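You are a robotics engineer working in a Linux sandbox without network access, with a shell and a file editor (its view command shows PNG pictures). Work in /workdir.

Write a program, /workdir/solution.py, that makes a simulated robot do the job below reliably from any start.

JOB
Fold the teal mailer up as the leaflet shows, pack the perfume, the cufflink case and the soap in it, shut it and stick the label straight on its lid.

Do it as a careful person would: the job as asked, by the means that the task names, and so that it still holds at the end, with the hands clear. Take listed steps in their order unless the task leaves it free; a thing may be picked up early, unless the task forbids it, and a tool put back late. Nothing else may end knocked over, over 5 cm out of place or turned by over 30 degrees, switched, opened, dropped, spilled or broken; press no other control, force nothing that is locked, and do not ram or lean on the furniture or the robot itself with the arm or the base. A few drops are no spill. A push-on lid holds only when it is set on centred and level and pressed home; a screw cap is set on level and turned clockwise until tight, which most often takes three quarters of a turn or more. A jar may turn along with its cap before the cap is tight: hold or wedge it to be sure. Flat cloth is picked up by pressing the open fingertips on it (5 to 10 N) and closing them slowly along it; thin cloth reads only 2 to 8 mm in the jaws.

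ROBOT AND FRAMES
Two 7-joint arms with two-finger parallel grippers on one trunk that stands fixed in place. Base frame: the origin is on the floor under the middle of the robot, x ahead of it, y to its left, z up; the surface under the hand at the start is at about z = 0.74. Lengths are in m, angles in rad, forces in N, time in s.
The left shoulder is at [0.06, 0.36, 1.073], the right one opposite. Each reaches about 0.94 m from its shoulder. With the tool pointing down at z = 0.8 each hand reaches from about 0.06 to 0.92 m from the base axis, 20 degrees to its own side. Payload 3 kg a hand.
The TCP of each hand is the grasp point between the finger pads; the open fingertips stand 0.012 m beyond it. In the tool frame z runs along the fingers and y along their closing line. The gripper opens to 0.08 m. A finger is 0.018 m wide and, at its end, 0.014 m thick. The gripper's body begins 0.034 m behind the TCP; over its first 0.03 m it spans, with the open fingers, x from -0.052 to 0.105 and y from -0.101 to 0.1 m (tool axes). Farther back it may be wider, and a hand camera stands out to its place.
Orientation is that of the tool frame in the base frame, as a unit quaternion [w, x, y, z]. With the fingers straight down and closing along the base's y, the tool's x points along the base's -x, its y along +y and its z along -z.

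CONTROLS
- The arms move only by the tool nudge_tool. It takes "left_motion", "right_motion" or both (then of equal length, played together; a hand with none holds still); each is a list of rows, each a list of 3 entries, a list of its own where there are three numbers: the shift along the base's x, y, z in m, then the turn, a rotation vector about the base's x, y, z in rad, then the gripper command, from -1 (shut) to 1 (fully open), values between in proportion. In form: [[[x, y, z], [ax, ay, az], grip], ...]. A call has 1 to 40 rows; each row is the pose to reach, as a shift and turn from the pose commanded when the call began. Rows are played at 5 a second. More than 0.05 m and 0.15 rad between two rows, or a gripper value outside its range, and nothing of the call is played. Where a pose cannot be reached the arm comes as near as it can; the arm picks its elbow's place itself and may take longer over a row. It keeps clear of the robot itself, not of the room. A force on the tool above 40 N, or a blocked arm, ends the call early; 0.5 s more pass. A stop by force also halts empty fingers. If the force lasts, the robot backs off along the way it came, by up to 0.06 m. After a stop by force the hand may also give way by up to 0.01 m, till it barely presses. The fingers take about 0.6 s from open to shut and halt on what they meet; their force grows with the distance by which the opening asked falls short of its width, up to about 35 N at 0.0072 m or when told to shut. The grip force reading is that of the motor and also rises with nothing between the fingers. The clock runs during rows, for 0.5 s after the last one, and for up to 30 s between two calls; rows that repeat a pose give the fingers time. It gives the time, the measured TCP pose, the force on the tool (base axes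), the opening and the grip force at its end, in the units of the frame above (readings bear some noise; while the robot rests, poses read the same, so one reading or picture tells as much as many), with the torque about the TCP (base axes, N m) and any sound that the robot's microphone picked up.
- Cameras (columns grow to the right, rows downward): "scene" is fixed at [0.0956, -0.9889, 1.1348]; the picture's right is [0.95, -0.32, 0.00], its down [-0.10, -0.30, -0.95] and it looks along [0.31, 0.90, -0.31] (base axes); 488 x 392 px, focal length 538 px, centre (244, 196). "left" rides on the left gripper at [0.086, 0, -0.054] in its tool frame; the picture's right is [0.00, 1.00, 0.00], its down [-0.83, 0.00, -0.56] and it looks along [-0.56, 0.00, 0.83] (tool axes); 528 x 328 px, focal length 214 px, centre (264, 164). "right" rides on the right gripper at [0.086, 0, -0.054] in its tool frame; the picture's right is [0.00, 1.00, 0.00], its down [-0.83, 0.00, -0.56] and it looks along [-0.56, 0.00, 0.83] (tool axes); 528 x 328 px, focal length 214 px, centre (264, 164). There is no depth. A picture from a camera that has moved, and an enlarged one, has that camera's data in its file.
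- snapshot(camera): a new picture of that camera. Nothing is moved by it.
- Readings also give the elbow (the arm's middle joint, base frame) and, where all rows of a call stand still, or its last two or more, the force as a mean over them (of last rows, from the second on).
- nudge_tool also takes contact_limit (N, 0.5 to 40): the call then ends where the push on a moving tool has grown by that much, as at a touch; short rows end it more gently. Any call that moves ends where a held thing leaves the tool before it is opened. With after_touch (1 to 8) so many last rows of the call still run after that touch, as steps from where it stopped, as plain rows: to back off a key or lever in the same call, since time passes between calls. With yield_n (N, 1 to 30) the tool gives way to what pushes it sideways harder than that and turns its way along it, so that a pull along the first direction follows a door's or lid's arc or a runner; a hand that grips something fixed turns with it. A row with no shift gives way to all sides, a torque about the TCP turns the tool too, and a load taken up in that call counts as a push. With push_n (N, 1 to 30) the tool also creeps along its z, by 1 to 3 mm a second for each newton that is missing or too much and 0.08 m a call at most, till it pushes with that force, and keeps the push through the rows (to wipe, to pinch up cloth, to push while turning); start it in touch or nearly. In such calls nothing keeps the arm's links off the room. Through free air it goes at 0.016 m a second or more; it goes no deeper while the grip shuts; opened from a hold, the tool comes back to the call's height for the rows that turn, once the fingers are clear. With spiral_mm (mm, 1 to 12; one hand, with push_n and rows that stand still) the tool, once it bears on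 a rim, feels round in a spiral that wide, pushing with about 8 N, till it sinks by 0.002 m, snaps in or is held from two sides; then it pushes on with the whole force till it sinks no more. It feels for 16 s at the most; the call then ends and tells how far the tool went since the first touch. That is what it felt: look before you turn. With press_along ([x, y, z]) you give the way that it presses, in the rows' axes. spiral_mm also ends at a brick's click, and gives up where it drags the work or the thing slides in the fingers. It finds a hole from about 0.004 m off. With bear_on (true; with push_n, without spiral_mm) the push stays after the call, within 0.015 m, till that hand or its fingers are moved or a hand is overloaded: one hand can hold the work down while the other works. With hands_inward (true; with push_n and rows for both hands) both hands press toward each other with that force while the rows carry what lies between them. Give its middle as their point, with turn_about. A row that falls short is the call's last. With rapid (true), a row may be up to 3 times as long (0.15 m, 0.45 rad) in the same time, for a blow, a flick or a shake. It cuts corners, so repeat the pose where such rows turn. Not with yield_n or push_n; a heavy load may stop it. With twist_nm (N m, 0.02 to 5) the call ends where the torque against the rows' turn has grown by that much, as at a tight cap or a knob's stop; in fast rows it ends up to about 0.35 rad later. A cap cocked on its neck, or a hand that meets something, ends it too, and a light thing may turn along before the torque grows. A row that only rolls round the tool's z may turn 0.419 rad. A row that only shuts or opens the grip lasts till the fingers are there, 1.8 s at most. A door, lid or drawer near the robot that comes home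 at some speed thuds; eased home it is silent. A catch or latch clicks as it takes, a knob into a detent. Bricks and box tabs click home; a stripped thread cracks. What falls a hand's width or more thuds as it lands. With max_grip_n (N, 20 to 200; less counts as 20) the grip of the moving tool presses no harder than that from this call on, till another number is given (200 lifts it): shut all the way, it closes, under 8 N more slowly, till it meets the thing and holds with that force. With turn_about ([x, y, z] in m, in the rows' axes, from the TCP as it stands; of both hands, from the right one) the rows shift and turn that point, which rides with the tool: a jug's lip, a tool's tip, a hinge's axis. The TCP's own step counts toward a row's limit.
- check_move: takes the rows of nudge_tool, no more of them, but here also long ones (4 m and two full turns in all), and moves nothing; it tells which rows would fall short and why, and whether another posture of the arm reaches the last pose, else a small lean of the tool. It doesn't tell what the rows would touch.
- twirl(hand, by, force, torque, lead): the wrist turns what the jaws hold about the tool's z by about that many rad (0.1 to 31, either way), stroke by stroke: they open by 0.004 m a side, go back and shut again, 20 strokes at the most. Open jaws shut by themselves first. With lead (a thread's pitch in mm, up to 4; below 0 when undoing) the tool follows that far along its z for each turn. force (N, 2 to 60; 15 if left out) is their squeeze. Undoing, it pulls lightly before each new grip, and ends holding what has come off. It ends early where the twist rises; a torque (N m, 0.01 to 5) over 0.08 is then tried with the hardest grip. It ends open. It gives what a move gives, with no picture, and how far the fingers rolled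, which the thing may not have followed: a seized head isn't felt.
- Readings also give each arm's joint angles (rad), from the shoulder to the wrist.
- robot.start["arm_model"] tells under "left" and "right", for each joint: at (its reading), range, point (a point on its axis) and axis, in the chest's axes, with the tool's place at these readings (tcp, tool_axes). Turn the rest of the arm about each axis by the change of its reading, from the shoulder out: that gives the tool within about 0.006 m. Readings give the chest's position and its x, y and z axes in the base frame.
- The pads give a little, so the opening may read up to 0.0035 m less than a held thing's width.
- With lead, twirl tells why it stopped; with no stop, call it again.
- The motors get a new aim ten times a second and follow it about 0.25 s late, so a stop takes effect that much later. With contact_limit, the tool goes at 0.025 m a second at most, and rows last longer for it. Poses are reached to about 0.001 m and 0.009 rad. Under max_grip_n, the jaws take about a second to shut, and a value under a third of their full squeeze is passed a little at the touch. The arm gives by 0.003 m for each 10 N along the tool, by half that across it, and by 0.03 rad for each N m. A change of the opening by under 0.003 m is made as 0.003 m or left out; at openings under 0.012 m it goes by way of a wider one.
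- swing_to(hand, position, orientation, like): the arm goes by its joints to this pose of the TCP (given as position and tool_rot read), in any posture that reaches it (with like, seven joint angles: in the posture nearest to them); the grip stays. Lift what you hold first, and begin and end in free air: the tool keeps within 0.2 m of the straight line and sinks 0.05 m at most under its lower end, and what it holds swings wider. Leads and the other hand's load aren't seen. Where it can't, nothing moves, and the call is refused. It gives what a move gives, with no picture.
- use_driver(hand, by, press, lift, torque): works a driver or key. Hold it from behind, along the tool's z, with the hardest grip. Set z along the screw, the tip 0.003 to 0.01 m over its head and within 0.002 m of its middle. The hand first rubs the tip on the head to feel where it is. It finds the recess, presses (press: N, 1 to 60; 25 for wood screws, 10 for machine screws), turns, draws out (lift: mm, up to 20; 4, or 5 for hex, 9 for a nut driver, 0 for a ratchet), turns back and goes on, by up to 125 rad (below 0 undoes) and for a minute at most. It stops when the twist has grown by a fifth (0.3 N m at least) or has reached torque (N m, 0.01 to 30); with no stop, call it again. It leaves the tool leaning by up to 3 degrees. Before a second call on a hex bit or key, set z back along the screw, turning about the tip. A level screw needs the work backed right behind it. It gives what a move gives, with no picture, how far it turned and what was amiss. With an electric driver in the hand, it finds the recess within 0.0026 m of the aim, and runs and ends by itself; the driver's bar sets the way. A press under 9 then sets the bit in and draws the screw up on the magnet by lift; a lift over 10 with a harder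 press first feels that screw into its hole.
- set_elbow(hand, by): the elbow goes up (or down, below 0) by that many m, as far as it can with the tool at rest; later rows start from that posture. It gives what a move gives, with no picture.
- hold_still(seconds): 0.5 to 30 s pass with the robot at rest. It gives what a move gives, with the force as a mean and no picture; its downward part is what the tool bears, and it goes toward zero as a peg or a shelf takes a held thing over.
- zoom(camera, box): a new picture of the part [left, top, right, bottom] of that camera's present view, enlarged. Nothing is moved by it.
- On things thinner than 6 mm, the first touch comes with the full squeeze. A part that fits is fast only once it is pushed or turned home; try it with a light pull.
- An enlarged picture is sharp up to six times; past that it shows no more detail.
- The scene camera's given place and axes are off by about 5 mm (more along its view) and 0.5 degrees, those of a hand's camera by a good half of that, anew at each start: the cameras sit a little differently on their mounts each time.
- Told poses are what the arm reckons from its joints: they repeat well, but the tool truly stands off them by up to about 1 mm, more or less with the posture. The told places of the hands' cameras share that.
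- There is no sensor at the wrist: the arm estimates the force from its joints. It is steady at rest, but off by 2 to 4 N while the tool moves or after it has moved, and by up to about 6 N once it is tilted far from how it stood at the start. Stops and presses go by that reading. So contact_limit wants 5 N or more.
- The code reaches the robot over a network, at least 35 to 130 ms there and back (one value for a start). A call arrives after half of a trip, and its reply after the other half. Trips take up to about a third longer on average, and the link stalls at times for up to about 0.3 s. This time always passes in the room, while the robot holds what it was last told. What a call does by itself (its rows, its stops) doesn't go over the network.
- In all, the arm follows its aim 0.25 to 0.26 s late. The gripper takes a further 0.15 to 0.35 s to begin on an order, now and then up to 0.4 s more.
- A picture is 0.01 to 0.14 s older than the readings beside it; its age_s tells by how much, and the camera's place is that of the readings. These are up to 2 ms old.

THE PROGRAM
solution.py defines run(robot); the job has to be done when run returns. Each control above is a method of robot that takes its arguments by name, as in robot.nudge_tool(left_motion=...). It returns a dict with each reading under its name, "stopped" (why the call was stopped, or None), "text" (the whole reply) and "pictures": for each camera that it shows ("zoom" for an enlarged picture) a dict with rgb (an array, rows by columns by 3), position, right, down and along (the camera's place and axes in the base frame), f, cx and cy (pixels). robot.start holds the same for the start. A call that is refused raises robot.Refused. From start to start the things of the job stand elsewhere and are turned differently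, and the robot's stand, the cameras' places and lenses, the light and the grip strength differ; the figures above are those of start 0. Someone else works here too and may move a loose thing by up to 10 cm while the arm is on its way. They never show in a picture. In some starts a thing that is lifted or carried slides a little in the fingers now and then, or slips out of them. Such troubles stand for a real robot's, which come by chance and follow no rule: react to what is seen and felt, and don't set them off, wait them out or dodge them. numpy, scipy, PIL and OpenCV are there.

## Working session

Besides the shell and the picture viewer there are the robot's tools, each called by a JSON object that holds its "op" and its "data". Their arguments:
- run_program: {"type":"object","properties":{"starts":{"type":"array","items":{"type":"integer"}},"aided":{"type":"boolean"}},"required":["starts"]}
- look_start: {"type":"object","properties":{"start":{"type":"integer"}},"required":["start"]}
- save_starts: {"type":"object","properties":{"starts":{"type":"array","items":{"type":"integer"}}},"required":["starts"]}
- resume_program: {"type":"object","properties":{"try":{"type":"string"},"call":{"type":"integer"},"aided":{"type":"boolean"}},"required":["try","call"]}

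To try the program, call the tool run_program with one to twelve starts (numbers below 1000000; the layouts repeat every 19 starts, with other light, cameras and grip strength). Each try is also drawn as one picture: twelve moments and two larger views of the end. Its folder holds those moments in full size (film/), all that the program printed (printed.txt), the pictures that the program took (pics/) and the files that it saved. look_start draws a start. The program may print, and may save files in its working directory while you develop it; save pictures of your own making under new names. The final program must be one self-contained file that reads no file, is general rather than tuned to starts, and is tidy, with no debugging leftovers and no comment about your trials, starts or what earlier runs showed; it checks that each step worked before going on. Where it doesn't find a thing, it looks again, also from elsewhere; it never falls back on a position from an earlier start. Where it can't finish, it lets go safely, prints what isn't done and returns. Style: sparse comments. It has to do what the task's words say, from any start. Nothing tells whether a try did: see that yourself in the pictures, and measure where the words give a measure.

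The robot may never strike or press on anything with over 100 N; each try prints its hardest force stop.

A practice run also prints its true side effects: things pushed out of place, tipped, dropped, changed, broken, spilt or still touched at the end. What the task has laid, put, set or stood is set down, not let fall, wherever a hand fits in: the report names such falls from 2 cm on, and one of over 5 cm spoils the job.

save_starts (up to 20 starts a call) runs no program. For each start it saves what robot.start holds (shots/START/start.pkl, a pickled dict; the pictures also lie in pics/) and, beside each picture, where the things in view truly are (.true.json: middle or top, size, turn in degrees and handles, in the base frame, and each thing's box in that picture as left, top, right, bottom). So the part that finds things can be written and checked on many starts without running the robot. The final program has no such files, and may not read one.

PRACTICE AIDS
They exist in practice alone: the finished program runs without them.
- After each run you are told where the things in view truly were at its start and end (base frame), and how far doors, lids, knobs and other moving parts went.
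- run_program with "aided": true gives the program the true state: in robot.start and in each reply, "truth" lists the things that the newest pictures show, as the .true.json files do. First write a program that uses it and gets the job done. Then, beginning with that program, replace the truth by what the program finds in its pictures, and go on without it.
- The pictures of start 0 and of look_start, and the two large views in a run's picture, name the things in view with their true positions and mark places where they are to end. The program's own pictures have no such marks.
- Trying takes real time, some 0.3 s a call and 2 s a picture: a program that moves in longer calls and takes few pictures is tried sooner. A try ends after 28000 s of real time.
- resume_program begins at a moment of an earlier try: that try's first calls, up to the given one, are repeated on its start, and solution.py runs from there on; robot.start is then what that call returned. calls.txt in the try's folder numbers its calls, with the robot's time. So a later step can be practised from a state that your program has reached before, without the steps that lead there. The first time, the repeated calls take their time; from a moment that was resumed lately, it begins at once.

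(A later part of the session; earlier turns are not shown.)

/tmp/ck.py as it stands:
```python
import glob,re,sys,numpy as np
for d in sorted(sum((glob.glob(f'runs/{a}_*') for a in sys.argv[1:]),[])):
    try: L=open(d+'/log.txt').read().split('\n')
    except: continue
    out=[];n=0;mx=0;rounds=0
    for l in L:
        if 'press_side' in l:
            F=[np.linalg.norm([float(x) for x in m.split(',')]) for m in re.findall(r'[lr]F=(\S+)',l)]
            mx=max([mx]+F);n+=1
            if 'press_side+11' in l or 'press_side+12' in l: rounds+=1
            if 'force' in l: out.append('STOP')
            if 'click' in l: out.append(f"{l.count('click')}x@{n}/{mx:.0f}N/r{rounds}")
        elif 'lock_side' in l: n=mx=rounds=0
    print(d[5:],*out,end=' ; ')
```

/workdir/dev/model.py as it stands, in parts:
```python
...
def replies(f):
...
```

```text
truly, at the start (base frame, m): teal mailer middle [0.49, -0.272, 0.741], turned 72.0 degrees; perfume middle [0.465, 0.142, 0.751], turned -93.0 degrees; teal mailer inside top [0.487, -0.271, 0.743], turned 72.0 degrees; cufflink case middle [0.41, 0.026, 0.75], turned -59.0 degrees; soap middle [0.309, 0.09, 0.749], turned -34.0 degrees; label middle [0.348, -0.549, 0.815], turned -94.0 degrees; teal mailer right inner wall middle [0.55, -0.093, 0.741], turned to 0.0 degrees (shut 90.0, open 0.0); leaflet middle [0.807, -0.102, 0.873], turned -90.0 degrees; teal mailer right wall top middle [0.539, -0.125, 0.741], turned to 0.0 degrees (shut 90.0, open 0.0); teal mailer right outer wall middle [0.529, -0.157, 0.741], turned to -0.0 degrees (shut 90.0, open 0.0); teal mailer left back ear middle [0.371, -0.352, 0.741], turned to 0.0 degrees (shut 90.0, open 0.0); teal mailer left outer wall middle [0.452, -0.387, 0.741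], turned to -0.0 degrees (shut 90.0, open 0.0); teal mailer left wall top middle [0.441, -0.42, 0.741], turned to 0.0 degrees (shut 90.0, open 0.0); teal mailer right front ear middle [0.61, -0.192, 0.741], turned to -0.0 degrees (shut 90.0, open 0.0); teal mailer left inner wall middle [0.431, -0.451, 0.741], turned to 0.0 degrees (shut 90.0, open 0.0); label feeder middle [0.389, -0.551, 0.777], turned -94.0 degrees
truly, at the end (base frame, m): label middle [0.469, -0.038, 0.802], turned -86.0 degrees; teal mailer right wall top middle [0.468, -0.093, 0.803], turned to 85.1 degrees (shut 90.0, open 0.0); teal mailer left wall top middle [0.455, 0.082, 0.803], turned to 77.4 degrees (shut 90.0, open 0.0); teal mailer right lid wing middle [0.468, -0.085, 0.778], turned to 90.7 degrees (shut 90.0, open 0.0); teal mailer right outer wall middle [0.468, -0.097, 0.772], turned to 89.6 degrees (shut 90.0, open 0.0); teal mailer left outer wall middle [0.455, 0.085, 0.772], turned to 89.7 degrees (shut 90.0, open 0.0); teal mailer right inner wall middle [0.467, -0.09, 0.773], turned to 94.2 degrees (shut 90.0, open 0.0); teal mailer left inner wall middle [0.455, 0.078, 0.774], turned to 101.8 degrees (shut 90.0, open 0.0); teal mailer lid middle [0.462, -0.006, 0.8], turned to 91.5 degrees (shut 90.0, open 0.0); teal mailer front wall middle [0.402, -0.01, 0.772], turned to 89.6 degrees (shut 90.0, open 0.0); teal mailer tuck flap middle [0.405, -0.01, 0.771], turned to 88.0 degrees (shut 90.0, open 0.0); teal mailer back wall middle [0.52, -0.002, 0.772], turned to 90.8 degrees (shut 90.0, open 0.0); leaflet middle [0.807, -0.102, 0.873], turned -90.0 degrees; label feeder middle [0.389, -0.551, 0.777], turned -94.0 degrees
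truly, parts that move: teal mailer right inner wall turns from 90 (shut) to 0 (open) degrees: 0 at the start, 0 to 135.4 on the way, 94.2 at the end; teal mailer right wall top turns from 90 (shut) to 0 (open) degrees: 0 at the start, -0.1 to 86.7 on the way, 85.1 at the end; teal mailer right outer wall turns from 90 (shut) to 0 (open) degrees: -0 at the start, -0 to 90.5 on the way, 89.6 at the end; teal mailer left back ear turns from 90 (shut) to 0 (open) degrees: 0 at the start, -17.5 to 90.1 on the way, 89.5 at the end; teal mailer left outer wall turns from 90 (shut) to 0 (open) degrees: -0 at the start, -0 to 90.5 on the way, 89.7 at the end; teal mailer left wall top turns from 90 (shut) to 0 (open) degrees: 0 at the start, 0 to 79.6 on the way, 77.4 at the end; teal mailer right front ear turns from 90 (shut) to 0 (open) degrees: -0 at the start, -27.9 to 91.6 on the way, 89.5 at the end; teal mailer left inner wall turns from 90 (shut) to 0 (open) degrees: 0 at the start, 0 to 134.5 on the way, 101.8 at the end
20:stick t=968

start 174: the program ran to its end; ended at 865 s after 424 calls; force stops 0; side effects: none; picture: runs/106_start174/film.png
truly, at the start (base frame, m): teal mailer middle [0.467, -0.25, 0.741], turned -85.0 degrees; perfume middle [0.579, 0.01, 0.751], turned -45.0 degrees; teal mailer inside top [0.471, -0.25, 0.743], turned -85.0 degrees; cufflink case middle [0.489, 0.081, 0.75], turned 93.0 degrees; soap middle [0.517, 0.198, 0.749], turned -66.0 degrees; label middle [0.635, -0.427, 0.815], turned -89.0 degrees; teal mailer right wall top middle [0.481, -0.405, 0.741], turned to 0.0 degrees (shut 90.0, open 0.0); teal mailer right outer wall middle [0.478, -0.371, 0.741], turned to -0.0 degrees (shut 90.0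, open 0.0); teal mailer right inner wall middle [0.485, -0.438, 0.741], turned to 0.0 degrees (shut 90.0, open 0.0); teal mailer right back ear middle [0.566, -0.355, 0.741], turned to 0.0 degrees (shut 90.0, open 0.0); label feeder middle [0.676, -0.426, 0.777], turned -89.0 degrees; teal mailer right front ear middle [0.39, -0.371, 0.741], turned to -0.0 degrees (shut 90.0, open 0.0); teal mailer right lid wing middle [0.654, -0.336, 0.741], turned to 0.0 degrees (shut 90.0, open 0.0); teal mailer back wall middle [0.557, -0.242, 0.741], turned to -0.0 degrees (shut 90.0, open 0.0); teal mailer front wall middle [0.379, -0.258, 0.741], turned to 0.0 degrees (shut 90.0, open 0.0); teal mailer lid middle [0.644, -0.234, 0.741], turned to -0.0 degrees (shut 90.0, open 0.0)
truly, at the end (base frame, m): label middle [0.459, -0.04, 0.802], turned -88.0 degrees; teal mailer left wall top middle [0.452, 0.081, 0.803], turned to 78.1 degrees (shut 90.0, open 0.0); teal mailer right wall top middle [0.46, -0.094, 0.803], turned to 78.3 degrees (shut 90.0, open 0.0); teal mailer left outer wall middle [0.452, 0.084, 0.772], turned to 89.7 degrees (shut 90.0, open 0.0); teal mailer right outer wall middle [0.46, -0.098, 0.772], turned to 89.7 degrees (shut 90.0, open 0.0); teal mailer right lid wing middle [0.46, -0.086, 0.778], turned to 90.6 degrees (shut 90.0, open 0.0); teal mailer left inner wall middle [0.452, 0.077, 0.774], turned to 101.1 degrees (shut 90.0, open 0.0); teal mailer right inner wall middle [0.46, -0.091, 0.774], turned to 100.9 degrees (shut 90.0, open 0.0); teal mailer lid middle [0.457, -0.007, 0.8], turned to 91.5 degrees (shut 90.0, open 0.0); teal mailer front wall middle [0.397, -0.009, 0.772], turned to 89.6 degrees (shut 90.0, open 0.0); teal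 mailer tuck flap middle [0.4, -0.009, 0.771], turned to 88.0 degrees (shut 90.0, open 0.0); teal mailer back wall middle [0.514, -0.004, 0.772], turned to 90.8 degrees (shut 90.0, open 0.0); label feeder middle [0.676, -0.426, 0.777], turned -89.0 degrees
truly, parts that move: teal mailer right wall top turns from 90 (shut) to 0 (open) degrees: 0 at the start, -0.1 to 79.7 on the way, 78.3 at the end; teal mailer right outer wall turns from 90 (shut) to 0 (open) degrees: -0 at the start, -0 to 90.5 on the way, 89.7 at the end; teal mailer right inner wall turns from 90 (shut) to 0 (open) degrees: 0 at the start, 0 to 135.2 on the way, 100.9 at the end; teal mailer right back ear turns from 90 (shut) to 0 (open) degrees: 0 at the start, -17.7 to 90.2 on the way, 89.5 at the end; teal mailer right front ear turns from 90 (shut) to 0 (open) degrees: -0 at the start, -23.1 to 90.8 on the way, 89.5 at the end; teal mailer right lid wing turns from 90 (shut) to 0 (open) degrees: 0 at the start, 0 to 159.7 on the way, 90.6 at the end; teal mailer back wall turns from 90 (shut) to 0 (open) degrees: -0 at the start, -0 to 144.1 on the way, 90.8 at the end; teal mailer front wall turns from 90 (shut) to 0 (open) degrees: 0 at the start, 0 to 144.7 on the way, 89.6 at the end
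20:stick t=864

start 175: the program ran to its end; ended at 939 s after 456 calls; force stops 0; side effects: none; picture: runs/106_start175/film.png
truly, at the start (base frame, m): teal mailer middle [0.533, 0.03, 0.741], turned -21.0 degrees; perfume middle [0.394, 0.252, 0.751], turned -120.0 degrees; teal mailer inside top [0.534, 0.034, 0.743], turned -21.0 degrees; cufflink case middle [0.685, 0.363, 0.75], turned -68.0 degrees; soap middle [0.534, 0.372, 0.749], turned -71.0 degrees; label middle [0.535, -0.272, 0.815], turned -118.0 degrees; teal mailer front wall middle [0.501, -0.053, 0.741], turned to 0.0 degrees (shut 90.0, open 0.0); teal mailer right front ear middle [0.607, -0.093, 0.741], turned to -0.0 degrees (shut 90.0, open 0.0); teal mailer tuck flap middle [0.628, 0.274, 0.741], turned to -0.0 degrees (shut 90.0, open 0.0); teal mailer right outer wall middle [0.646, -0.014, 0.741], turned to -0.0 degrees (shut 90.0, open 0.0); teal mailer left lid wing middle [0.502, 0.233, 0.741], turned to 0.0 degrees (shut 90.0, open 0.0); teal mailer lid middle [0.597, 0.196, 0.741], turned to -0.0 degrees (shut 90.0, open 0.0); teal mailer left front ear middle [0.395, -0.011, 0.741], turned to -0.0 degrees (shut 90.0, open 0.0); teal mailer right wall top middle [0.678, -0.026, 0.741], turned to 0.0 degrees (shut 90.0, open 0.0); label feeder middle [0.572, -0.291, 0.777], turned -118.0 degrees; teal mailer right inner wall middle [0.709, -0.038, 0.741], turned to 0.0 degrees (shut 90.0, open 0.0)
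truly, at the end (base frame, m): label middle [0.451, 0.069, 0.802], turned -88.0 degrees; teal mailer left wall top middle [0.443, 0.192, 0.803], turned to 77.7 degrees (shut 90.0, open 0.0); teal mailer right wall top middle [0.452, 0.017, 0.803], turned to 77.9 degrees (shut 90.0, open 0.0); teal mailer left outer wall middle [0.443, 0.195, 0.772], turned to 89.7 degrees (shut 90.0, open 0.0); teal mailer right outer wall middle [0.452, 0.013, 0.772], turned to 89.7 degrees (shut 90.0, open 0.0); teal mailer right lid wing middle [0.452, 0.025, 0.778], turned to 90.8 degrees (shut 90.0, open 0.0); teal mailer left inner wall middle [0.443, 0.188, 0.774], turned to 101.5 degrees (shut 90.0, open 0.0); teal mailer right inner wall middle [0.451, 0.02, 0.774], turned to 101.2 degrees (shut 90.0, open 0.0); teal mailer lid middle [0.448, 0.104, 0.8], turned to 91.5 degrees (shut 90.0, open 0.0); teal mailer front wall middle [0.388, 0.101, 0.772], turned to 89.6 degrees (shut 90.0, open 0.0); teal mailer tuck flap middle [0.391, 0.101, 0.771], turned to 88.1 degrees (shut 90.0, open 0.0); label feeder middle [0.572, -0.291, 0.777], turned -118.0 degrees
truly, parts that move: teal mailer front wall turns from 90 (shut) to 0 (open) degrees: 0 at the start, 0 to 145.3 on the way, 89.6 at the end; teal mailer right front ear turns from 90 (shut) to 0 (open) degrees: -0 at the start, -24.5 to 90.1 on the way, 89.5 at the end; teal mailer tuck flap turns from 90 (shut) to 0 (open) degrees: -0 at the start, -1.4 to 104.2 on the way, 88.1 at the end; teal mailer right outer wall turns from 90 (shut) to 0 (open) degrees: -0 at the start, -0 to 90.5 on the way, 89.7 at the end; teal mailer left lid wing turns from 90 (shut) to 0 (open) degrees: 0 at the start, -14.1 to 160.6 on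 the way, 91.1 at the end; teal mailer lid turns from 90 (shut) to 0 (open) degrees: -0 at the start, -1.7 to 91.5 on the way, 91.5 at the end; teal mailer left front ear turns from 90 (shut) to 0 (open) degrees: -0 at the start, -24.5 to 91 on the way, 89.5 at the end; teal mailer right wall top turns from 90 (shut) to 0 (open) degrees: 0 at the start, -0.1 to 79.5 on the way, 77.9 at the end
20:stick t=939

start 176: the program ran to its end; ended at 911 s after 441 calls; force stops 0; side effects: none; picture: runs/106_start176/film.png
truly, at the start (base frame, m): teal mailer middle [0.403, -0.129, 0.741], turned 25.0 degrees; perfume middle [0.445, 0.19, 0.751], turned 85.0 degrees; teal mailer inside top [0.402, -0.125, 0.743], turned 25.0 degrees; cufflink case middle [0.547, 0.139, 0.75], turned -161.0 degrees; soap middle [0.578, 0.264, 0.749], turned -14.0 degrees; label middle [0.438, -0.49, 0.815], turned -55.0 degrees; leaflet middle [0.796, 0.134, 0.873], turned -81.0 degrees; label feeder middle [0.472, -0.467, 0.777], turned -55.0 degrees; teal mailer right front ear middle [0.544, -0.161, 0.741], turned to -0.0 degrees (shut 90.0, open 0.0); teal mailer front wall middle [0.441, -0.21, 0.741], turned to 0.0 degrees (shut 90.0, open 0.0); teal mailer right lid wing middle [0.421, 0.076, 0.741], turned to 0.0 degrees (shut 90.0, open 0.0); teal mailer right back ear middle [0.469, -0.001, 0.741], turned to 0.0 degrees (shut 90.0, open 0.0); teal mailer right inner wall middle [0.575, -0.05, 0.741], turned to 0.0 degrees (shut 90.0, open 0.0); teal mailer right wall top middle [0.544, -0.064, 0.741], turned to 0.0 degrees (shut 90.0, open 0.0); teal mailer right outer wall middle [0.514, -0.078, 0.741], turned to -0.0 degrees (shut 90.0, open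 0.0); teal mailer left front ear middle [0.337, -0.257, 0.741], turned to -0.0 degrees (shut 90.0, open 0.0)
truly, at the end (base frame, m): label middle [0.496, -0.04, 0.802], turned -89.0 degrees; teal mailer right wall top middle [0.495, -0.095, 0.803], turned to 79.1 degrees (shut 90.0, open 0.0); teal mailer left wall top middle [0.491, 0.08, 0.803], turned to 78.3 degrees (shut 90.0, open 0.0); teal mailer left outer wall middle [0.491, 0.083, 0.772], turned to 89.7 degrees (shut 90.0, open 0.0); teal mailer right outer wall middle [0.495, -0.099, 0.772], turned to 89.6 degrees (shut 90.0, open 0.0); teal mailer right lid wing middle [0.496, -0.086, 0.778], turned to 91.5 degrees (shut 90.0, open 0.0); teal mailer right inner wall middle [0.495, -0.092, 0.774], turned to 100.1 degrees (shut 90.0, open 0.0); teal mailer left inner wall middle [0.491, 0.076, 0.774], turned to 100.9 degrees (shut 90.0, open 0.0); teal mailer lid middle [0.494, -0.008, 0.8], turned to 91.5 degrees (shut 90.0, open 0.0); teal mailer front wall middle [0.434, -0.009, 0.772], turned to 89.6 degrees (shut 90.0, open 0.0); teal mailer tuck flap middle [0.437, -0.009, 0.771], turned to 88.0 degrees (shut 90.0, open 0.0); label feeder middle [0.472, -0.466, 0.777], turned -55.0 degrees; leaflet middle [0.796, 0.134, 0.873], turned -81.0 degrees
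truly, parts that move: teal mailer right front ear turns from 90 (shut) to 0 (open) degrees: -0 at the start, -28.9 to 92.4 on the way, 89.5 at the end; teal mailer front wall turns from 90 (shut) to 0 (open) degrees: 0 at the start, 0 to 147.3 on the way, 89.6 at the end; teal mailer right lid wing turns from 90 (shut) to 0 (open) degrees: 0 at the start, 0 to 161.5 on the way, 91.5 at the end; teal mailer right back ear turns from 90 (shut) to 0 (open) degrees: 0 at the start, -21 to 91.7 on the way, 89.5 at the end; teal mailer right inner wall turns from 90 (shut) to 0 (open) degrees: 0 at the start, 0 to 136.1 on the way, 100.1 at the end; teal mailer right wall top turns from 90 (shut) to 0 (open) degrees: 0 at the start, -0.1 to 80.5 on the way, 79.1 at the end; teal mailer right outer wall turns from 90 (shut) to 0 (open) degrees: -0 at the start, -0 to 90.5 on the way, 89.6 at the end; teal mailer left front ear turns from 90 (shut) to 0 (open) degrees: -0 at the start, -28.9 to 90.1 on the way, 89.5 at the end
20:stick t=911

start 177: the program ran to its end; ended at 894 s after 427 calls; force stops 1, the hardest at 40 N; side effects: none; picture: runs/106_start177/film.png
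truly, at the start (base frame, m): teal mailer middle [0.433, -0.084, 0.741], turned -94.0 degrees; perfume middle [0.56, 0.193, 0.751], turned -163.0 degrees; teal mailer inside top [0.437, -0.085, 0.743], turned -94.0 degrees; cufflink case middle [0.374, 0.243, 0.75], turned 105.0 degrees; soap middle [0.468, 0.248, 0.749], turned 98.0 degrees; label middle [0.567, -0.399, 0.815], turned -77.0 degrees; teal mailer right back ear middle [0.513, -0.204, 0.741], turned to 0.0 degrees (shut 90.0, open 0.0); teal mailer right outer wall middle [0.425, -0.206, 0.741], turned to -0.0 degrees (shut 90.0, open 0.0); teal mailer back wall middle [0.522, -0.09, 0.741], turned to -0.0 degrees (shut 90.0, open 0.0); teal mailer right wall top middle [0.422, -0.239, 0.741], turned to 0.0 degrees (shut 90.0, open 0.0); teal mailer right lid wing middle [0.604, -0.198, 0.741], turned to 0.0 degrees (shut 90.0, open 0.0); leaflet middle [0.808, 0.16, 0.873], turned -77.0 degrees; teal mailer right inner wall middle [0.42, -0.273, 0.741], turned to 0.0 degrees (shut 90.0, open 0.0); teal mailer lid middle [0.61, -0.096, 0.741], turned to -0.0 degrees (shut 90.0, open 0.0); teal mailer right front ear middle [0.337, -0.192, 0.741], turned to -0.0 degrees (shut 90.0, open 0.0); teal mailer front wall middle [0.344, -0.078, 0.741], turned to 0.0 degrees (shut 90.0, open 0.0)
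truly, at the end (base frame, m): label middle [0.512, 0.006, 0.802], turned -89.0 degrees; teal mailer left wall top middle [0.508, 0.126, 0.803], turned to 78.7 degrees (shut 90.0, open 0.0); teal mailer right wall top middle [0.511, -0.049, 0.803], turned to 78.2 degrees (shut 90.0, open 0.0); teal mailer left outer wall middle [0.508, 0.129, 0.772], turned to 89.7 degrees (shut 90.0, open 0.0); teal mailer right outer wall middle [0.511, -0.053, 0.772], turned to 89.7 degrees (shut 90.0, open 0.0); teal mailer right lid wing middle [0.512, -0.041, 0.778], turned to 91.1 degrees (shut 90.0, open 0.0); teal mailer left inner wall middle [0.508, 0.122, 0.774], turned to 100.5 degrees (shut 90.0, open 0.0); teal mailer right inner wall middle [0.511, -0.045, 0.774], turned to 101.0 degrees (shut 90.0, open 0.0); teal mailer lid middle [0.51, 0.038, 0.8], turned to 91.5 degrees (shut 90.0, open 0.0); teal mailer front wall middle [0.45, 0.037, 0.772], turned to 89.6 degrees (shut 90.0, open 0.0); label feeder middle [0.607, -0.389, 0.777], turned -77.0 degrees; leaflet middle [0.808, 0.16, 0.873], turned -77.0 degrees
truly, parts that move: teal mailer right back ear turns from 90 (shut) to 0 (open) degrees: 0 at the start, -19.9 to 91 on the way, 89.5 at the end; teal mailer right outer wall turns from 90 (shut) to 0 (open) degrees: -0 at the start, -0 to 90.6 on the way, 89.7 at the end; teal mailer back wall turns from 90 (shut) to 0 (open) degrees: -0 at the start, -0 to 145 on the way, 90.8 at the end; teal mailer right wall top turns from 90 (shut) to 0 (open) degrees: 0 at the start, -0.1 to 80 on the way, 78.2 at the end; teal mailer right lid wing turns from 90 (shut) to 0 (open) degrees: 0 at the start, 0 to 160.9 on the way, 91.1 at the end; teal mailer right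 inner wall turns from 90 (shut) to 0 (open) degrees: 0 at the start, 0 to 132 on the way, 101 at the end; teal mailer lid turns from 90 (shut) to 0 (open) degrees: -0 at the start, -2.2 to 91.5 on the way, 91.5 at the end; teal mailer right front ear turns from 90 (shut) to 0 (open) degrees: -0 at the start, -27.9 to 91.9 on the way, 89.5 at the end
20:stick t=894

start 178: the program ran to its end; ended at 933 s after 457 calls; force stops 0; side effects: none; picture: runs/106_start178/film.png
truly, at the start (base frame, m): teal mailer middle [0.482, 0.049, 0.741], turned -144.0 degrees; perfume middle [0.485, 0.337, 0.751], turned 55.0 degrees; teal mailer inside top [0.484, 0.045, 0.743], turned -144.0 degrees; cufflink case middle [0.656, 0.369, 0.75], turned 88.0 degrees; soap middle [0.344, 0.215, 0.749], turned -132.0 degrees; label middle [0.382, -0.283, 0.815], turned -56.0 degrees; teal mailer lid middle [0.587, -0.094, 0.741], turned to -0.0 degrees (shut 90.0, open 0.0); teal mailer right lid wing middle [0.506, -0.155, 0.741], turned to 0.0 degrees (shut 90.0, open 0.0); teal mailer tuck flap middle [0.637, -0.162, 0.741], turned to -0.0 degrees (shut 90.0, open 0.0); teal mailer back wall middle [0.535, -0.023, 0.741], turned to -0.0 degrees (shut 90.0, open 0.0); teal mailer left lid wing middle [0.67, -0.034, 0.741], turned to 0.0 degrees (shut 90.0, open 0.0); teal mailer right back ear middle [0.443, -0.09, 0.741], turned to 0.0 degrees (shut 90.0, open 0.0); label feeder middle [0.416, -0.26, 0.777], turned -56.0 degrees; teal mailer left back ear middle [0.626, 0.045, 0.741], turned to 0.0 degrees (shut 90.0, open 0.0); teal mailer right outer wall middle [0.384, -0.023, 0.741], turned to -0.0 degrees (shut 90.0, open 0.0); teal mailer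 right wall top middle [0.357, -0.044, 0.741], turned to 0.0 degrees (shut 90.0, open 0.0)
truly, at the end (base frame, m): label middle [0.528, 0.056, 0.802], turned -89.0 degrees; teal mailer right wall top middle [0.526, 0.0, 0.803], turned to 79.0 degrees (shut 90.0, open 0.0); teal mailer left wall top middle [0.522, 0.175, 0.803], turned to 77.8 degrees (shut 90.0, open 0.0); teal mailer right outer wall middle [0.527, -0.003, 0.772], turned to 89.6 degrees (shut 90.0, open 0.0); teal mailer left outer wall middle [0.522, 0.179, 0.772], turned to 89.7 degrees (shut 90.0, open 0.0); teal mailer right lid wing middle [0.527, 0.008, 0.778], turned to 90.6 degrees (shut 90.0, open 0.0); teal mailer right inner wall middle [0.526, 0.004, 0.774], turned to 100.2 degrees (shut 90.0, open 0.0); teal mailer left inner wall middle [0.522, 0.171, 0.774], turned to 101.4 degrees (shut 90.0, open 0.0); teal mailer lid middle [0.525, 0.088, 0.8], turned to 91.5 degrees (shut 90.0, open 0.0); teal mailer front wall middle [0.465, 0.086, 0.772], turned to 89.6 degrees (shut 90.0, open 0.0); teal mailer tuck flap middle [0.468, 0.086, 0.771], turned to 88.0 degrees (shut 90.0, open 0.0); label feeder middle [0.416, -0.26, 0.777], turned -57.0 degrees; teal mailer back wall middle [0.583, 0.089, 0.772], turned to 90.8 degrees (shut 90.0, open 0.0); leaflet middle [0.811, 0.268, 0.873], turned -91.0 degrees
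truly, parts that move: teal mailer lid turns from 90 (shut) to 0 (open) degrees: -0 at the start, -2.1 to 91.5 on the way, 91.5 at the end; teal mailer right lid wing turns from 90 (shut) to 0 (open) degrees: 0 at the start, 0 to 159.7 on the way, 90.6 at the end; teal mailer tuck flap turns from 90 (shut) to 0 (open) degrees: -0 at the start, -1.5 to 104.7 on the way, 88 at the end; teal mailer back wall turns from 90 (shut) to 0 (open) degrees: -0 at the start, -0 to 144.3 on the way, 90.8 at the end; teal mailer left lid wing turns from 90 (shut) to 0 (open) degrees: 0 at the start, -14.7 to 159.7 on the way, 90.3 at the end; teal mailer right back ear turns from 90 (shut) to 0 (open) degrees: 0 at the start, -18.2 to 90.2 on the way, 89.5 at the end; teal mailer left back ear turns from 90 (shut) to 0 (open) degrees: 0 at the start, -18.2 to 90.2 on the way, 89.5 at the end; teal mailer right outer wall turns from 90 (shut) to 0 (open) degrees: -0 at the start, -0 to 90.5 on the way, 89.6 at the end
20:stick t=933

start 179: the program ran to its end; ended at 908 s after 466 calls; force stops 0; side effects: none; picture: runs/106_start179/film.png
truly, at the start (base frame, m): teal mailer middle [0.363, -0.012, 0.741], turned -117.0 degrees; perfume middle [0.469, 0.31, 0.751], turned 180.0 degrees; teal mailer inside top [0.367, -0.014, 0.743], turned -117.0 degrees; cufflink case middle [0.588, 0.132, 0.75], turned -137.0 degrees; soap middle [0.365, 0.348, 0.749], turned 104.0 degrees; label middle [0.562, -0.42, 0.815], turned -88.0 degrees; teal mailer lid middle [0.521, -0.092, 0.741], turned to -0.0 degrees (shut 90.0, open 0.0); teal mailer tuck flap middle [0.597, -0.13, 0.741], turned to -0.0 degrees (shut 90.0, open 0.0); teal mailer back wall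 middle [0.443, -0.053, 0.741], turned to -0.0 degrees (shut 90.0, open 0.0); teal mailer right lid wing middle [0.476, -0.184, 0.741], turned to 0.0 degrees (shut 90.0, open 0.0); teal mailer left lid wing middle [0.568, -0.001, 0.741], turned to 0.0 degrees (shut 90.0, open 0.0); teal mailer right back ear middle [0.391, -0.153, 0.741], turned to 0.0 degrees (shut 90.0, open 0.0); teal mailer left back ear middle [0.493, 0.049, 0.741], turned to 0.0 degrees (shut 90.0, open 0.0); teal mailer right outer wall middle [0.308, -0.121, 0.741], turned to -0.0 degrees (shut 90.0, open 0.0); teal mailer left inner wall middle [0.448, 0.156, 0.741], turned to 0.0 degrees (shut 90.0, open 0.0); teal mailer left outer wall middle [0.418, 0.096, 0.741], turned to -0.0 degrees (shut 90.0, open 0.0)
truly, at the end (base frame, m): label middle [0.483, 0.083, 0.802], turned -87.0 degrees; teal mailer left wall top middle [0.473, 0.202, 0.803], turned to 78.8 degrees (shut 90.0, open 0.0); teal mailer right wall top middle [0.481, 0.027, 0.803], turned to 78.1 degrees (shut 90.0, open 0.0); teal mailer left outer wall middle [0.472, 0.205, 0.772], turned to 89.7 degrees (shut 90.0, open 0.0); teal mailer right outer wall middle [0.481, 0.023, 0.772], turned to 89.7 degrees (shut 90.0, open 0.0); teal mailer right lid wing middle [0.482, 0.035, 0.778], turned to 90.7 degrees (shut 90.0, open 0.0); teal mailer left inner wall middle [0.473, 0.198, 0.774], turned to 100.4 degrees (shut 90.0, open 0.0); teal mailer right inner wall middle [0.481, 0.03, 0.774], turned to 101.0 degrees (shut 90.0, open 0.0); teal mailer lid middle [0.478, 0.114, 0.8], turned to 91.5 degrees (shut 90.0, open 0.0); teal mailer front wall middle [0.418, 0.111, 0.772], turned to 89.6 degrees (shut 90.0, open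 0.0); teal mailer tuck flap middle [0.421, 0.111, 0.771], turned to 88.1 degrees (shut 90.0, open 0.0); teal mailer back wall middle [0.535, 0.117, 0.772], turned to 90.8 degrees (shut 90.0, open 0.0); leaflet middle [0.76, 0.195, 0.873], turned -98.0 degrees; label feeder middle [0.603, -0.419, 0.777], turned -88.0 degrees
truly, parts that move: teal mailer lid turns from 90 (shut) to 0 (open) degrees: -0 at the start, -2.1 to 91.5 on the way, 91.5 at the end; teal mailer tuck flap turns from 90 (shut) to 0 (open) degrees: -0 at the start, -1.6 to 106.6 on the way, 88.1 at the end; teal mailer back wall turns from 90 (shut) to 0 (open) degrees: -0 at the start, -0 to 145 on the way, 90.8 at the end; teal mailer right lid wing turns from 90 (shut) to 0 (open) degrees: 0 at the start, 0 to 160.8 on the way, 90.7 at the end; teal mailer left lid wing turns from 90 (shut) to 0 (open) degrees: 0 at the start, -14.7 to 159.7 on the way, 90.1 at the end; teal mailer right back ear turns from 90 (shut) to 0 (open) degrees: 0 at the start, -20 to 90.2 on the way, 89.5 at the end; teal mailer left back ear turns from 90 (shut) to 0 (open) degrees: 0 at the start, -20 to 90.2 on the way, 89.5 at the end; teal mailer right outer wall turns from 90 (shut) to 0 (open) degrees: -0 at the start, -0 to 90.5 on the way, 89.7 at the end
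20:stick t=908

start 180: the program ran to its end; ended at 847 s after 401 calls; force stops 0; side effects: none; picture: runs/106_start180/film.png
truly, at the start (base frame, m): teal mailer middle [0.521, 0.025, 0.741], turned -122.0 degrees; perfume middle [0.691, 0.272, 0.751], turned 139.0 degrees; teal mailer inside top [0.525, 0.022, 0.743], turned -122.0 degrees; cufflink case middle [0.472, 0.348, 0.75], turned -145.0 degrees; soap middle [0.726, 0.109, 0.749], turned -31.0 degrees; label middle [0.534, -0.399, 0.815], turned -60.0 degrees; teal mailer right lid wing middle [0.62, -0.156, 0.741], turned to 0.0 degrees (shut 90.0, open 0.0); teal mailer right back ear middle [0.537, -0.118, 0.741], turned to 0.0 degrees (shut 90.0, open 0.0); teal mailer lid middle [0.672, -0.069, 0.741], turned to -0.0 degrees (shut 90.0, open 0.0); teal mailer back wall middle [0.598, -0.023, 0.741], turned to -0.0 degrees (shut 90.0, open 0.0); teal mailer tuck flap middle [0.744, -0.113, 0.741], turned to -0.0 degrees (shut 90.0, open 0.0); teal mailer right outer wall middle [0.458, -0.079, 0.741], turned to -0.0 degrees (shut 90.0, open 0.0); teal mailer right wall top middle [0.44, -0.108, 0.741], turned to 0.0 degrees (shut 90.0, open 0.0); label feeder middle [0.569, -0.378, 0.777], turned -60.0 degrees; teal mailer left front ear middle [0.506, 0.168, 0.741], turned to -0.0 degrees (shut 90.0, open 0.0); teal mailer right inner wall middle [0.422, -0.136, 0.741], turned to 0.0 degrees (shut 90.0, open 0.0)
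truly, at the end (base frame, m): label middle [0.505, 0.018, 0.802], turned -90.0 degrees; teal mailer left wall top middle [0.501, 0.139, 0.803], turned to 78.4 degrees (shut 90.0, open 0.0); teal mailer right wall top middle [0.503, -0.036, 0.803], turned to 78.1 degrees (shut 90.0, open 0.0); teal mailer left outer wall middle [0.501, 0.142, 0.772], turned to 89.7 degrees (shut 90.0, open 0.0); teal mailer right outer wall middle [0.503, -0.04, 0.772], turned to 89.7 degrees (shut 90.0, open 0.0); teal mailer right lid wing middle [0.503, -0.028, 0.778], turned to 90.1 degrees (shut 90.0, open 0.0); teal mailer left inner wall middle [0.501, 0.135, 0.774], turned to 100.8 degrees (shut 90.0, open 0.0); teal mailer right inner wall middle [0.503, -0.033, 0.774], turned to 101.0 degrees (shut 90.0, open 0.0); teal mailer lid middle [0.503, 0.051, 0.8], turned to 91.5 degrees (shut 90.0, open 0.0); teal mailer front wall middle [0.443, 0.051, 0.772], turned to 89.6 degrees (shut 90.0, open 0.0); teal mailer tuck flap middle [0.446, 0.051, 0.771], turned to 88.1 degrees (shut 90.0, open 0.0); label feeder middle [0.569, -0.378, 0.777], turned -60.0 degrees
truly, parts that move: teal mailer right lid wing turns from 90 (shut) to 0 (open) degrees: 0 at the start, 0 to 159.3 on the way, 90.1 at the end; teal mailer right back ear turns from 90 (shut) to 0 (open) degrees: 0 at the start, -19.1 to 90.1 on the way, 89.5 at the end; teal mailer lid turns from 90 (shut) to 0 (open) degrees: -0 at the start, -1.8 to 91.5 on the way, 91.5 at the end; teal mailer back wall turns from 90 (shut) to 0 (open) degrees: -0 at the start, -0 to 144.7 on the way, 90.8 at the end; teal mailer tuck flap turns from 90 (shut) to 0 (open) degrees: -0 at the start, -1.8 to 105.4 on the way, 88.1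 at the end; teal mailer right outer wall turns from 90 (shut) to 0 (open) degrees: -0 at the start, -0 to 90.5 on the way, 89.7 at the end; teal mailer right wall top turns from 90 (shut) to 0 (open) degrees: 0 at the start, -0.1 to 79.8 on the way, 78.1 at the end; teal mailer left front ear turns from 90 (shut) to 0 (open) degrees: -0 at the start, -27 to 91 on the way, 89.5 at the end
20:stick t=846

start 181: the program ran to its end; ended at 927 s after 469 calls; force stops 1, the hardest at 580 N; side effects: none; picture: runs/106_start181/film.png
truly, at the start (base frame, m): teal mailer middle [0.519, -0.127, 0.741], turned -106.0 degrees; perfume middle [0.67, 0.195, 0.751], turned -120.0 degrees; teal mailer inside top [0.523, -0.128, 0.743], turned -106.0 degrees; cufflink case middle [0.512, 0.173, 0.75], turned -55.0 degrees; soap middle [0.465, 0.291, 0.749], turned -179.0 degrees; label middle [0.64, -0.405, 0.815], turned -120.0 degrees; teal mailer right back ear middle [0.572, -0.261, 0.741], turned to 0.0 degrees (shut 90.0, open 0.0); teal mailer right lid wing middle [0.661, -0.275, 0.741], turned to 0.0 degrees (shut 90.0, open 0.0); label feeder middle [0.676, -0.426, 0.777], turned -120.0 degrees; teal mailer lid middle [0.689, -0.176, 0.741], turned to -0.0 degrees (shut 90.0, open 0.0); teal mailer back wall middle [0.605, -0.152, 0.741], turned to -0.0 degrees (shut 90.0, open 0.0); teal mailer right outer wall middle [0.485, -0.243, 0.741], turned to -0.0 degrees (shut 90.0, open 0.0); teal mailer right wall top middle [0.475, -0.276, 0.741], turned to 0.0 degrees (shut 90.0, open 0.0); teal mailer right inner wall middle [0.466, -0.308, 0.741], turned to 0.0 degrees (shut 90.0, open 0.0); teal mailer left inner wall middle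 [0.571, 0.054, 0.741], turned to 0.0 degrees (shut 90.0, open 0.0); teal mailer tuck flap middle [0.77, -0.2, 0.741], turned to -0.0 degrees (shut 90.0, open 0.0)
truly, at the end (base frame, m): label middle [0.491, 0.027, 0.802], turned -87.0 degrees; teal mailer left wall top middle [0.483, 0.147, 0.803], turned to 77.5 degrees (shut 90.0, open 0.0); teal mailer right wall top middle [0.491, -0.028, 0.803], turned to 78.9 degrees (shut 90.0, open 0.0); teal mailer left outer wall middle [0.482, 0.15, 0.772], turned to 89.7 degrees (shut 90.0, open 0.0); teal mailer right outer wall middle [0.491, -0.032, 0.772], turned to 89.7 degrees (shut 90.0, open 0.0); teal mailer right lid wing middle [0.491, -0.019, 0.778], turned to 92.0 degrees (shut 90.0, open 0.0); teal mailer left inner wall middle [0.483, 0.143, 0.774], turned to 101.6 degrees (shut 90.0, open 0.0); teal mailer right inner wall middle [0.491, -0.024, 0.774], turned to 100.3 degrees (shut 90.0, open 0.0); teal mailer lid middle [0.488, 0.059, 0.8], turned to 91.5 degrees (shut 90.0, open 0.0); teal mailer front wall middle [0.428, 0.056, 0.772], turned to 89.6 degrees (shut 90.0, open 0.0); teal mailer tuck flap middle [0.431, 0.057, 0.771], turned to 88.0 degrees (shut 90.0, open 0.0); teal mailer back wall middle [0.545, 0.062, 0.772], turned to 90.8 degrees (shut 90.0, open 0.0); label feeder middle [0.676, -0.425, 0.777], turned -120.0 degrees
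truly, parts that move: teal mailer right back ear turns from 90 (shut) to 0 (open) degrees: 0 at the start, -21 to 90.2 on the way, 89.5 at the end; teal mailer right lid wing turns from 90 (shut) to 0 (open) degrees: 0 at the start, 0 to 161.5 on the way, 92 at the end; teal mailer lid turns from 90 (shut) to 0 (open) degrees: -0 at the start, -2.2 to 91.5 on the way, 91.5 at the end; teal mailer back wall turns from 90 (shut) to 0 (open) degrees: -0 at the start, -0 to 145.4 on the way, 90.8 at the end; teal mailer right outer wall turns from 90 (shut) to 0 (open) degrees: -0 at the start, -0 to 90.5 on the way, 89.7 at the end; teal mailer right wall top turns from 90 (shut) to 0 (open) degrees: 0 at the start, -0.8 to 80.3 on the way, 78.9 at the end; teal mailer right inner wall turns from 90 (shut) to 0 (open) degrees: 0 at the start, 0 to 135.8 on the way, 100.3 at the end; teal mailer left inner wall turns from 90 (shut) to 0 (open) degrees: 0 at the start, 0 to 136.3 on the way, 101.6 at the end
20:stick t=927
```

```bash
cd /workdir; grep -n "force on\|Stopped\|Cramped\|REFUSED" runs/106_*/log.txt | cut -c1-220; python3 /tmp/ck.py 106; echo; grep -B8 -A4 "force on\|580" runs/106_start181/log.txt | cut -c1-200 | head -40
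```

```text
runs/106_start171/log.txt:115:115 220s fold_front+11   mailer=459,-4,742,-93,0 FW=4 !! stopped in row 6 (right hand): the force on the tool passed its limit at 40 N (the readings are from after the
runs/106_start171/log.txt:116:  !! Stopped stopped in row 6 (right hand): the force on the tool passed its limit 
runs/106_start171/log.txt:197:208 420s feel_edge+2   !! stopped in row 9 (left hand): the force on the tool passed its limit at 40 N (the readings are from after the 
runs/106_start171/log.txt:198:  !! Stopped stopped in row 9 (left hand): the force on the tool passed its limit a
runs/106_start172/log.txt:93:90 169s feel_edge+2   !! stopped in row 9 (left hand): the force on the tool passed its limit at 40 N (the readings are from after the 
runs/106_start172/log.txt:94:  !! Stopped stopped in row 9 (left hand): the force on the tool passed its limit a
runs/106_start173/log.txt:42:  !! Stopped stopped in row 10 (left hand): the held thing left the tool; the comma
runs/106_start175/log.txt:37:  !! Stopped the perfume is not where it was
runs/106_start175/log.txt:54:  !! Stopped stopped in row 8 (left hand): the held thing left the tool; the comman
runs/106_start177/log.txt:92:89 153s feel_edge+2   mailer=421,-19,741,-92,0 !! stopped in row 9 (left hand): the force on the tool passed its limit at 40 N (the readings are from after the 
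runs/106_start177/log.txt:93:  !! Stopped stopped in row 9 (left hand): the force on the tool passed its limit a
runs/106_start181/log.txt:90:87 152s shove+10   mailer=433,-4,742,-86,0 !! stopped in row 2 (left hand): the force on the tool passed its limit at 580 N (the readings are from after the
runs/106_start181/log.txt:91:  !! Stopped stopped in row 2 (left hand): the force on the tool passed its limit a
106_start170 2x@5/25N/r4 2x@32/37N/r29 ; 106_start171 2x@6/28N/r5 2x@4/18N/r3 ; 106_start172 2x@16/35N/r13 2x@7/28N/r6 ; 106_start173 2x@6/21N/r4 2x@15/36N/r13 ; 106_start174 2x@4/19N/r3 2x@5/23N/r4 ; 106_start175 2x@4/19N/r3 2x@6/23N/r4 ; 106_start176 2x@4/19N/r3 2x@4/17N/r3 ; 106_start177 2x@3/25N/r2 2x@8/32N/r7 ; 106_start178 2x@6/23N/r5 2x@9/30N/r8 ; 106_start179 2x@4/14N/r3 2x@6/24N/r5 ; 106_start180 2x@4/16N/r2 2x@5/17N/r3 ; 106_start181 2x@5/17N/r4 2x@7/26N/r6 ; 
79 140s lift_back+19 rF=-4,-2,21  BW=46 LLW=8 
80 141s lift_back+20   
81 144s mailer_views+2   
82 146s swing_to   
  >look 449,-11,-90 share=0.94 ov=0.96 cpu=0.6 err=0.8,0.4,-0.5
#### unit 6 fold_front call 84
85 148s shove+2   
86 151s shove+6   
87 152s shove+10   mailer=433,-4,742,-86,0 !! stopped in row 2 (left hand): the force on the tool passed its limit at 580 N (the readings are from after the
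  !! Stopped stopped in row 2 (left hand): the force on the tool passed its limit a
88 155s withdraw+11   mailer=440,-5,742,-88,0 
89 159s withdraw+11   mailer=448,-4,741,-87,0 
90 161s mailer_views+2   
93 163s mailer_views+2   
```

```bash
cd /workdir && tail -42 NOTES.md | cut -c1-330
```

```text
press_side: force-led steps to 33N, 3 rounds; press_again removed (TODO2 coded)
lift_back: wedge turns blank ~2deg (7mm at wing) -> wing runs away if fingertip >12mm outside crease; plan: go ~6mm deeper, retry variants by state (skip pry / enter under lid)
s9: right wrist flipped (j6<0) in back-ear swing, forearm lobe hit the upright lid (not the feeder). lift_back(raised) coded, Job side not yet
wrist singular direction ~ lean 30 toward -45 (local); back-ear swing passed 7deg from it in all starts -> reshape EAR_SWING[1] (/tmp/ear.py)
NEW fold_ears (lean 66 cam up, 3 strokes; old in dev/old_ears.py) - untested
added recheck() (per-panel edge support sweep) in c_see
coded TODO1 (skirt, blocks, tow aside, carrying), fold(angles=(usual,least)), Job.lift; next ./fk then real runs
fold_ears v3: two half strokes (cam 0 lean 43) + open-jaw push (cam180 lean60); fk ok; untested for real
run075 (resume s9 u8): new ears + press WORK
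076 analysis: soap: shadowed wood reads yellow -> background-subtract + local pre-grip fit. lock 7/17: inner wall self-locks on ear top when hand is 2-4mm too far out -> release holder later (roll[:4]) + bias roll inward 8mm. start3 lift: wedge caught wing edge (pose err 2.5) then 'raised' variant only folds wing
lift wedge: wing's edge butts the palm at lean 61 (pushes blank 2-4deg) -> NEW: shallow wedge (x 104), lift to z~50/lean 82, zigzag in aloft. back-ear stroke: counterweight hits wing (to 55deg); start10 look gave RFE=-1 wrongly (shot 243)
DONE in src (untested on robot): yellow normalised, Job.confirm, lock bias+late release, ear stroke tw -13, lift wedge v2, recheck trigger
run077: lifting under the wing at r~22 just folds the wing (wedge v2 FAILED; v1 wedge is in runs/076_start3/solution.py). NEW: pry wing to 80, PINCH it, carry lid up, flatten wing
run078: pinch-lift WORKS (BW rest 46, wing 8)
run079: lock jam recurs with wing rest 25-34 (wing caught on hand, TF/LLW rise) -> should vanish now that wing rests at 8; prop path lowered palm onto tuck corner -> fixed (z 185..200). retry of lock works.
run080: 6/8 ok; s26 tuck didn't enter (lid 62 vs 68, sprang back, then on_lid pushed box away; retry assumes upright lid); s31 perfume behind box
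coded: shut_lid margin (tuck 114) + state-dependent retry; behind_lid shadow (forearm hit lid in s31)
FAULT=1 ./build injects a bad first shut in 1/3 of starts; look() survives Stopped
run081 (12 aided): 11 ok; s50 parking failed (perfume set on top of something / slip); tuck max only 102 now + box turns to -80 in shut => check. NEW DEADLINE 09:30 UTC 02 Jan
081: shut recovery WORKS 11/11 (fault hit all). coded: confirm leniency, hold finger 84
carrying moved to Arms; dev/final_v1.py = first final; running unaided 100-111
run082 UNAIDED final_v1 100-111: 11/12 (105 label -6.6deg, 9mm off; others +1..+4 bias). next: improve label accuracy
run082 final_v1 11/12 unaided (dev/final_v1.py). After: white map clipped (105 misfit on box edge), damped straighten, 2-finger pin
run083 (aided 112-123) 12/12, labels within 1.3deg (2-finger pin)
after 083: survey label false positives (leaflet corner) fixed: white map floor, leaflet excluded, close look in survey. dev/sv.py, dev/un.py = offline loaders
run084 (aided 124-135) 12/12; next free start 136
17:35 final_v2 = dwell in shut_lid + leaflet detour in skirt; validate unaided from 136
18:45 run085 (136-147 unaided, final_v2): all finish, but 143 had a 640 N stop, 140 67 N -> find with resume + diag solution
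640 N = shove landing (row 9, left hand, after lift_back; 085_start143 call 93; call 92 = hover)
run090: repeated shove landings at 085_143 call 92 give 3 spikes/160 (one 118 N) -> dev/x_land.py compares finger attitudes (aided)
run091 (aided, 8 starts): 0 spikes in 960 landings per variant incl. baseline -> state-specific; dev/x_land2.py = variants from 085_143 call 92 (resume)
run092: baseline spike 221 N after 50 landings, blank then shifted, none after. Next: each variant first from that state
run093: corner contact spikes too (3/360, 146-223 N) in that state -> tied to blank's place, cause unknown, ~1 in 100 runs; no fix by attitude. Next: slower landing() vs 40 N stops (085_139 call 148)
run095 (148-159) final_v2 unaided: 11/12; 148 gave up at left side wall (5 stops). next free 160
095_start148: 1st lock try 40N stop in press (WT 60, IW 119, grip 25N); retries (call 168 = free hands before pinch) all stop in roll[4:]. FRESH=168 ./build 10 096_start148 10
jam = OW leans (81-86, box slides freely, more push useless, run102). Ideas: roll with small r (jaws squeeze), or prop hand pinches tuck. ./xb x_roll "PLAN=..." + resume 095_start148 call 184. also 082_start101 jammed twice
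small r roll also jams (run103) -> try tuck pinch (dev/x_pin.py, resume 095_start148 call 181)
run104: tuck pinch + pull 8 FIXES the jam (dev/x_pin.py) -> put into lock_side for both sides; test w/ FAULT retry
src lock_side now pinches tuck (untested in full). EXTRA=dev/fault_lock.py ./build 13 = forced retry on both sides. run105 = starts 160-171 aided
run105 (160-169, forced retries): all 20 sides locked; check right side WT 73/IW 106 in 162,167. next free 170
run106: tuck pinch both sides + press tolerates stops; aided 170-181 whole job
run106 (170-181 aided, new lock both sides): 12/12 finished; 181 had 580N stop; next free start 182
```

```bash
cd /workdir && python3 - <<'E'
R=open('runs/106_start181/replies.txt').read().split('== ')
for r in R:
    if r.strip() and int(r.split()[0]) in (86,87):
        print('\n'.join(l[:330] for l in r.split('\n') if not any(k in l for k in('chest','elbow','joints allow'))))
E
sed -n 60,100p runs/106_start181/log.txt | cut -c1-160 | grep -v mailer_views; sed -n '/def slide/,/def pinch/p' src/g_job.py; grep -n "def slide\|def shove\|def strokes\|def shoves" src/*.py
```

```text
86 nudge_tool
time_s: 150.6
left_position: [0.4191, 0.1812, 0.7572]
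left_tool_rot: [-0.073, 0.703, 0.703, -0.073]
left_wrist_force: [0.1, -1.6, 5.3]
left_ft_torque: [0.1, 0.05, 0.24]
left_width: 0.0
left_grasp_force: 18.6
left_joint angles: [0.079, 0.403, 0.311, 2.553, -0.119, 0.396, -1.079]
right_position: [0.4138, -0.2022, 0.7572]
right_tool_rot: [0.075, 0.704, -0.703, -0.073]
right_wrist_force: [0.3, -1.7, 5.2]
right_ft_torque: [-0.06, -0.16, -0.08]
right_width: 0.0
right_grasp_force: 27.7
right_joint angles: [-0.169, 0.421, 0.471, 2.583, -0.335, 0.405, -0.963]

87 nudge_tool
time_s: 151.5
left_position: [0.4087, 0.182, 0.7583]
left_tool_rot: [-0.093, 0.703, 0.701, -0.076]
left_wrist_force: [0.1, 1.0, 2.0]
left_ft_torque: [-0.08, 0.17, 0.15]
left_width: 0.0
left_grasp_force: 0.5
left_joint angles: [0.086, 0.393, 0.314, 2.56, -0.117, 0.442, -1.072]
right_position: [0.4114, -0.201, 0.7581]
right_tool_rot: [0.075, 0.704, -0.703, -0.073]
right_wrist_force: [-0.2, 0.4, 0.4]
right_ft_torque: [0.07, -0.13, -0.03]
right_width: 0.0
right_grasp_force: 28.0
right_joint angles: [-0.171, 0.415, 0.476, 2.59, -0.332, 0.403, -0.963]
stops so far: 1, the hardest at 580 N
stopped in row 2 (left hand): the force on the tool passed its limit at 580 N (the readings are from after the stop); the commanded pose is now the measured one

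  >find perfume 704,331,-0 match=0.84 share=1.00 2.5,0.7,-0.3
  >find cufflink case 581,350,-91 match=0.86 share=0.93 0.4,0.2,0.0
  >find soap 461,372,-90 match=0.82 share=0.64 0.4,0.8,-0.4
#### unit 4 look call 59
  >look 519,-127,-106 share=0.93 ov=0.94 cpu=0.2 err=0.2,-0.1,-0.3
#### unit 5 <lambda> call 62
63 98s shove+2   
64 100s swing_to   
65 102s shove+6   
66 108s shove+10   mailer=447,-10,742,-90,0 
67 110s shove+11   
  >look 447,-10,-90 share=0.95 ov=0.95 cpu=0.2 err=0.5,-0.2,0.1
71 114s lift_back+11   
72 115s swing_to   
73 118s lift_back+14 rF=-7,-5,22  
74 120s feel_edge+2 rF=-6,-5,22  
75 122s feel_edge+4 rF=-6,-5,22  
76 125s lift_back+16 rF=-6,-6,23  LLW=32 
77 129s lift_back+17 rF=-6,-2,22  LLW=54 
78 135s lift_back+18 lF=3,7,1 rF=-5,-2,21  BW=101 LLW=-14 
79 140s lift_back+19 rF=-4,-2,21  BW=46 LLW=8 
80 141s lift_back+20   
82 146s swing_to   
  >look 449,-11,-90 share=0.94 ov=0.96 cpu=0.6 err=0.8,0.4,-0.5
#### unit 6 fold_front call 84
85 148s shove+2   
86 151s shove+6   
87 152s shove+10   mailer=433,-4,742,-86,0 !! stopped in row 2 (left hand): the force on the tool passed its limit at 580 N (the readings are from after the
  !! Stopped stopped in row 2 (left hand): the force on the tool passed its limit a
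88 155s withdraw+11   mailer=440,-5,742,-88,0 
89 159s withdraw+11   mailer=448,-4,741,-87,0 
  >look 448,-4,-87 share=0.95 ov=0.95 cpu=0.5 err=0.3,-0.5,0.3
96 165s shove+2   
97 167s shove+6 rF=-3,-1,8  
98 172s shove+10 lF=-2,2,9 rF=-5,1,8  mailer=553,-20,742,-82,0 
99 173s shove+11   
    def slide(self, name):
        stage, slide = self.stages[name], None
        for stroke in range(14):
            if stage.suits(self.mailer.state, 90 + 15 * stroke):
                return
            slide = slide or Slide(self.room, self.mailer, stage.spot, self.goods)
            *lines, self.mailer.state[:3] = slide.stroke(self.mailer.state)
            try:
                shove(self.arms, *lines)
            except Stopped:
                self.withdraw()
            self.look()
        raise Trouble("the blank does not slide into place")

    def pinch(self, side, name):
src/e_steps.py:24:def shove(arms, a, b, spread):
src/e_steps.py:38:def shove_pose(hand, line, spread):
src/g_job.py:245:    def slide(self, name):
```

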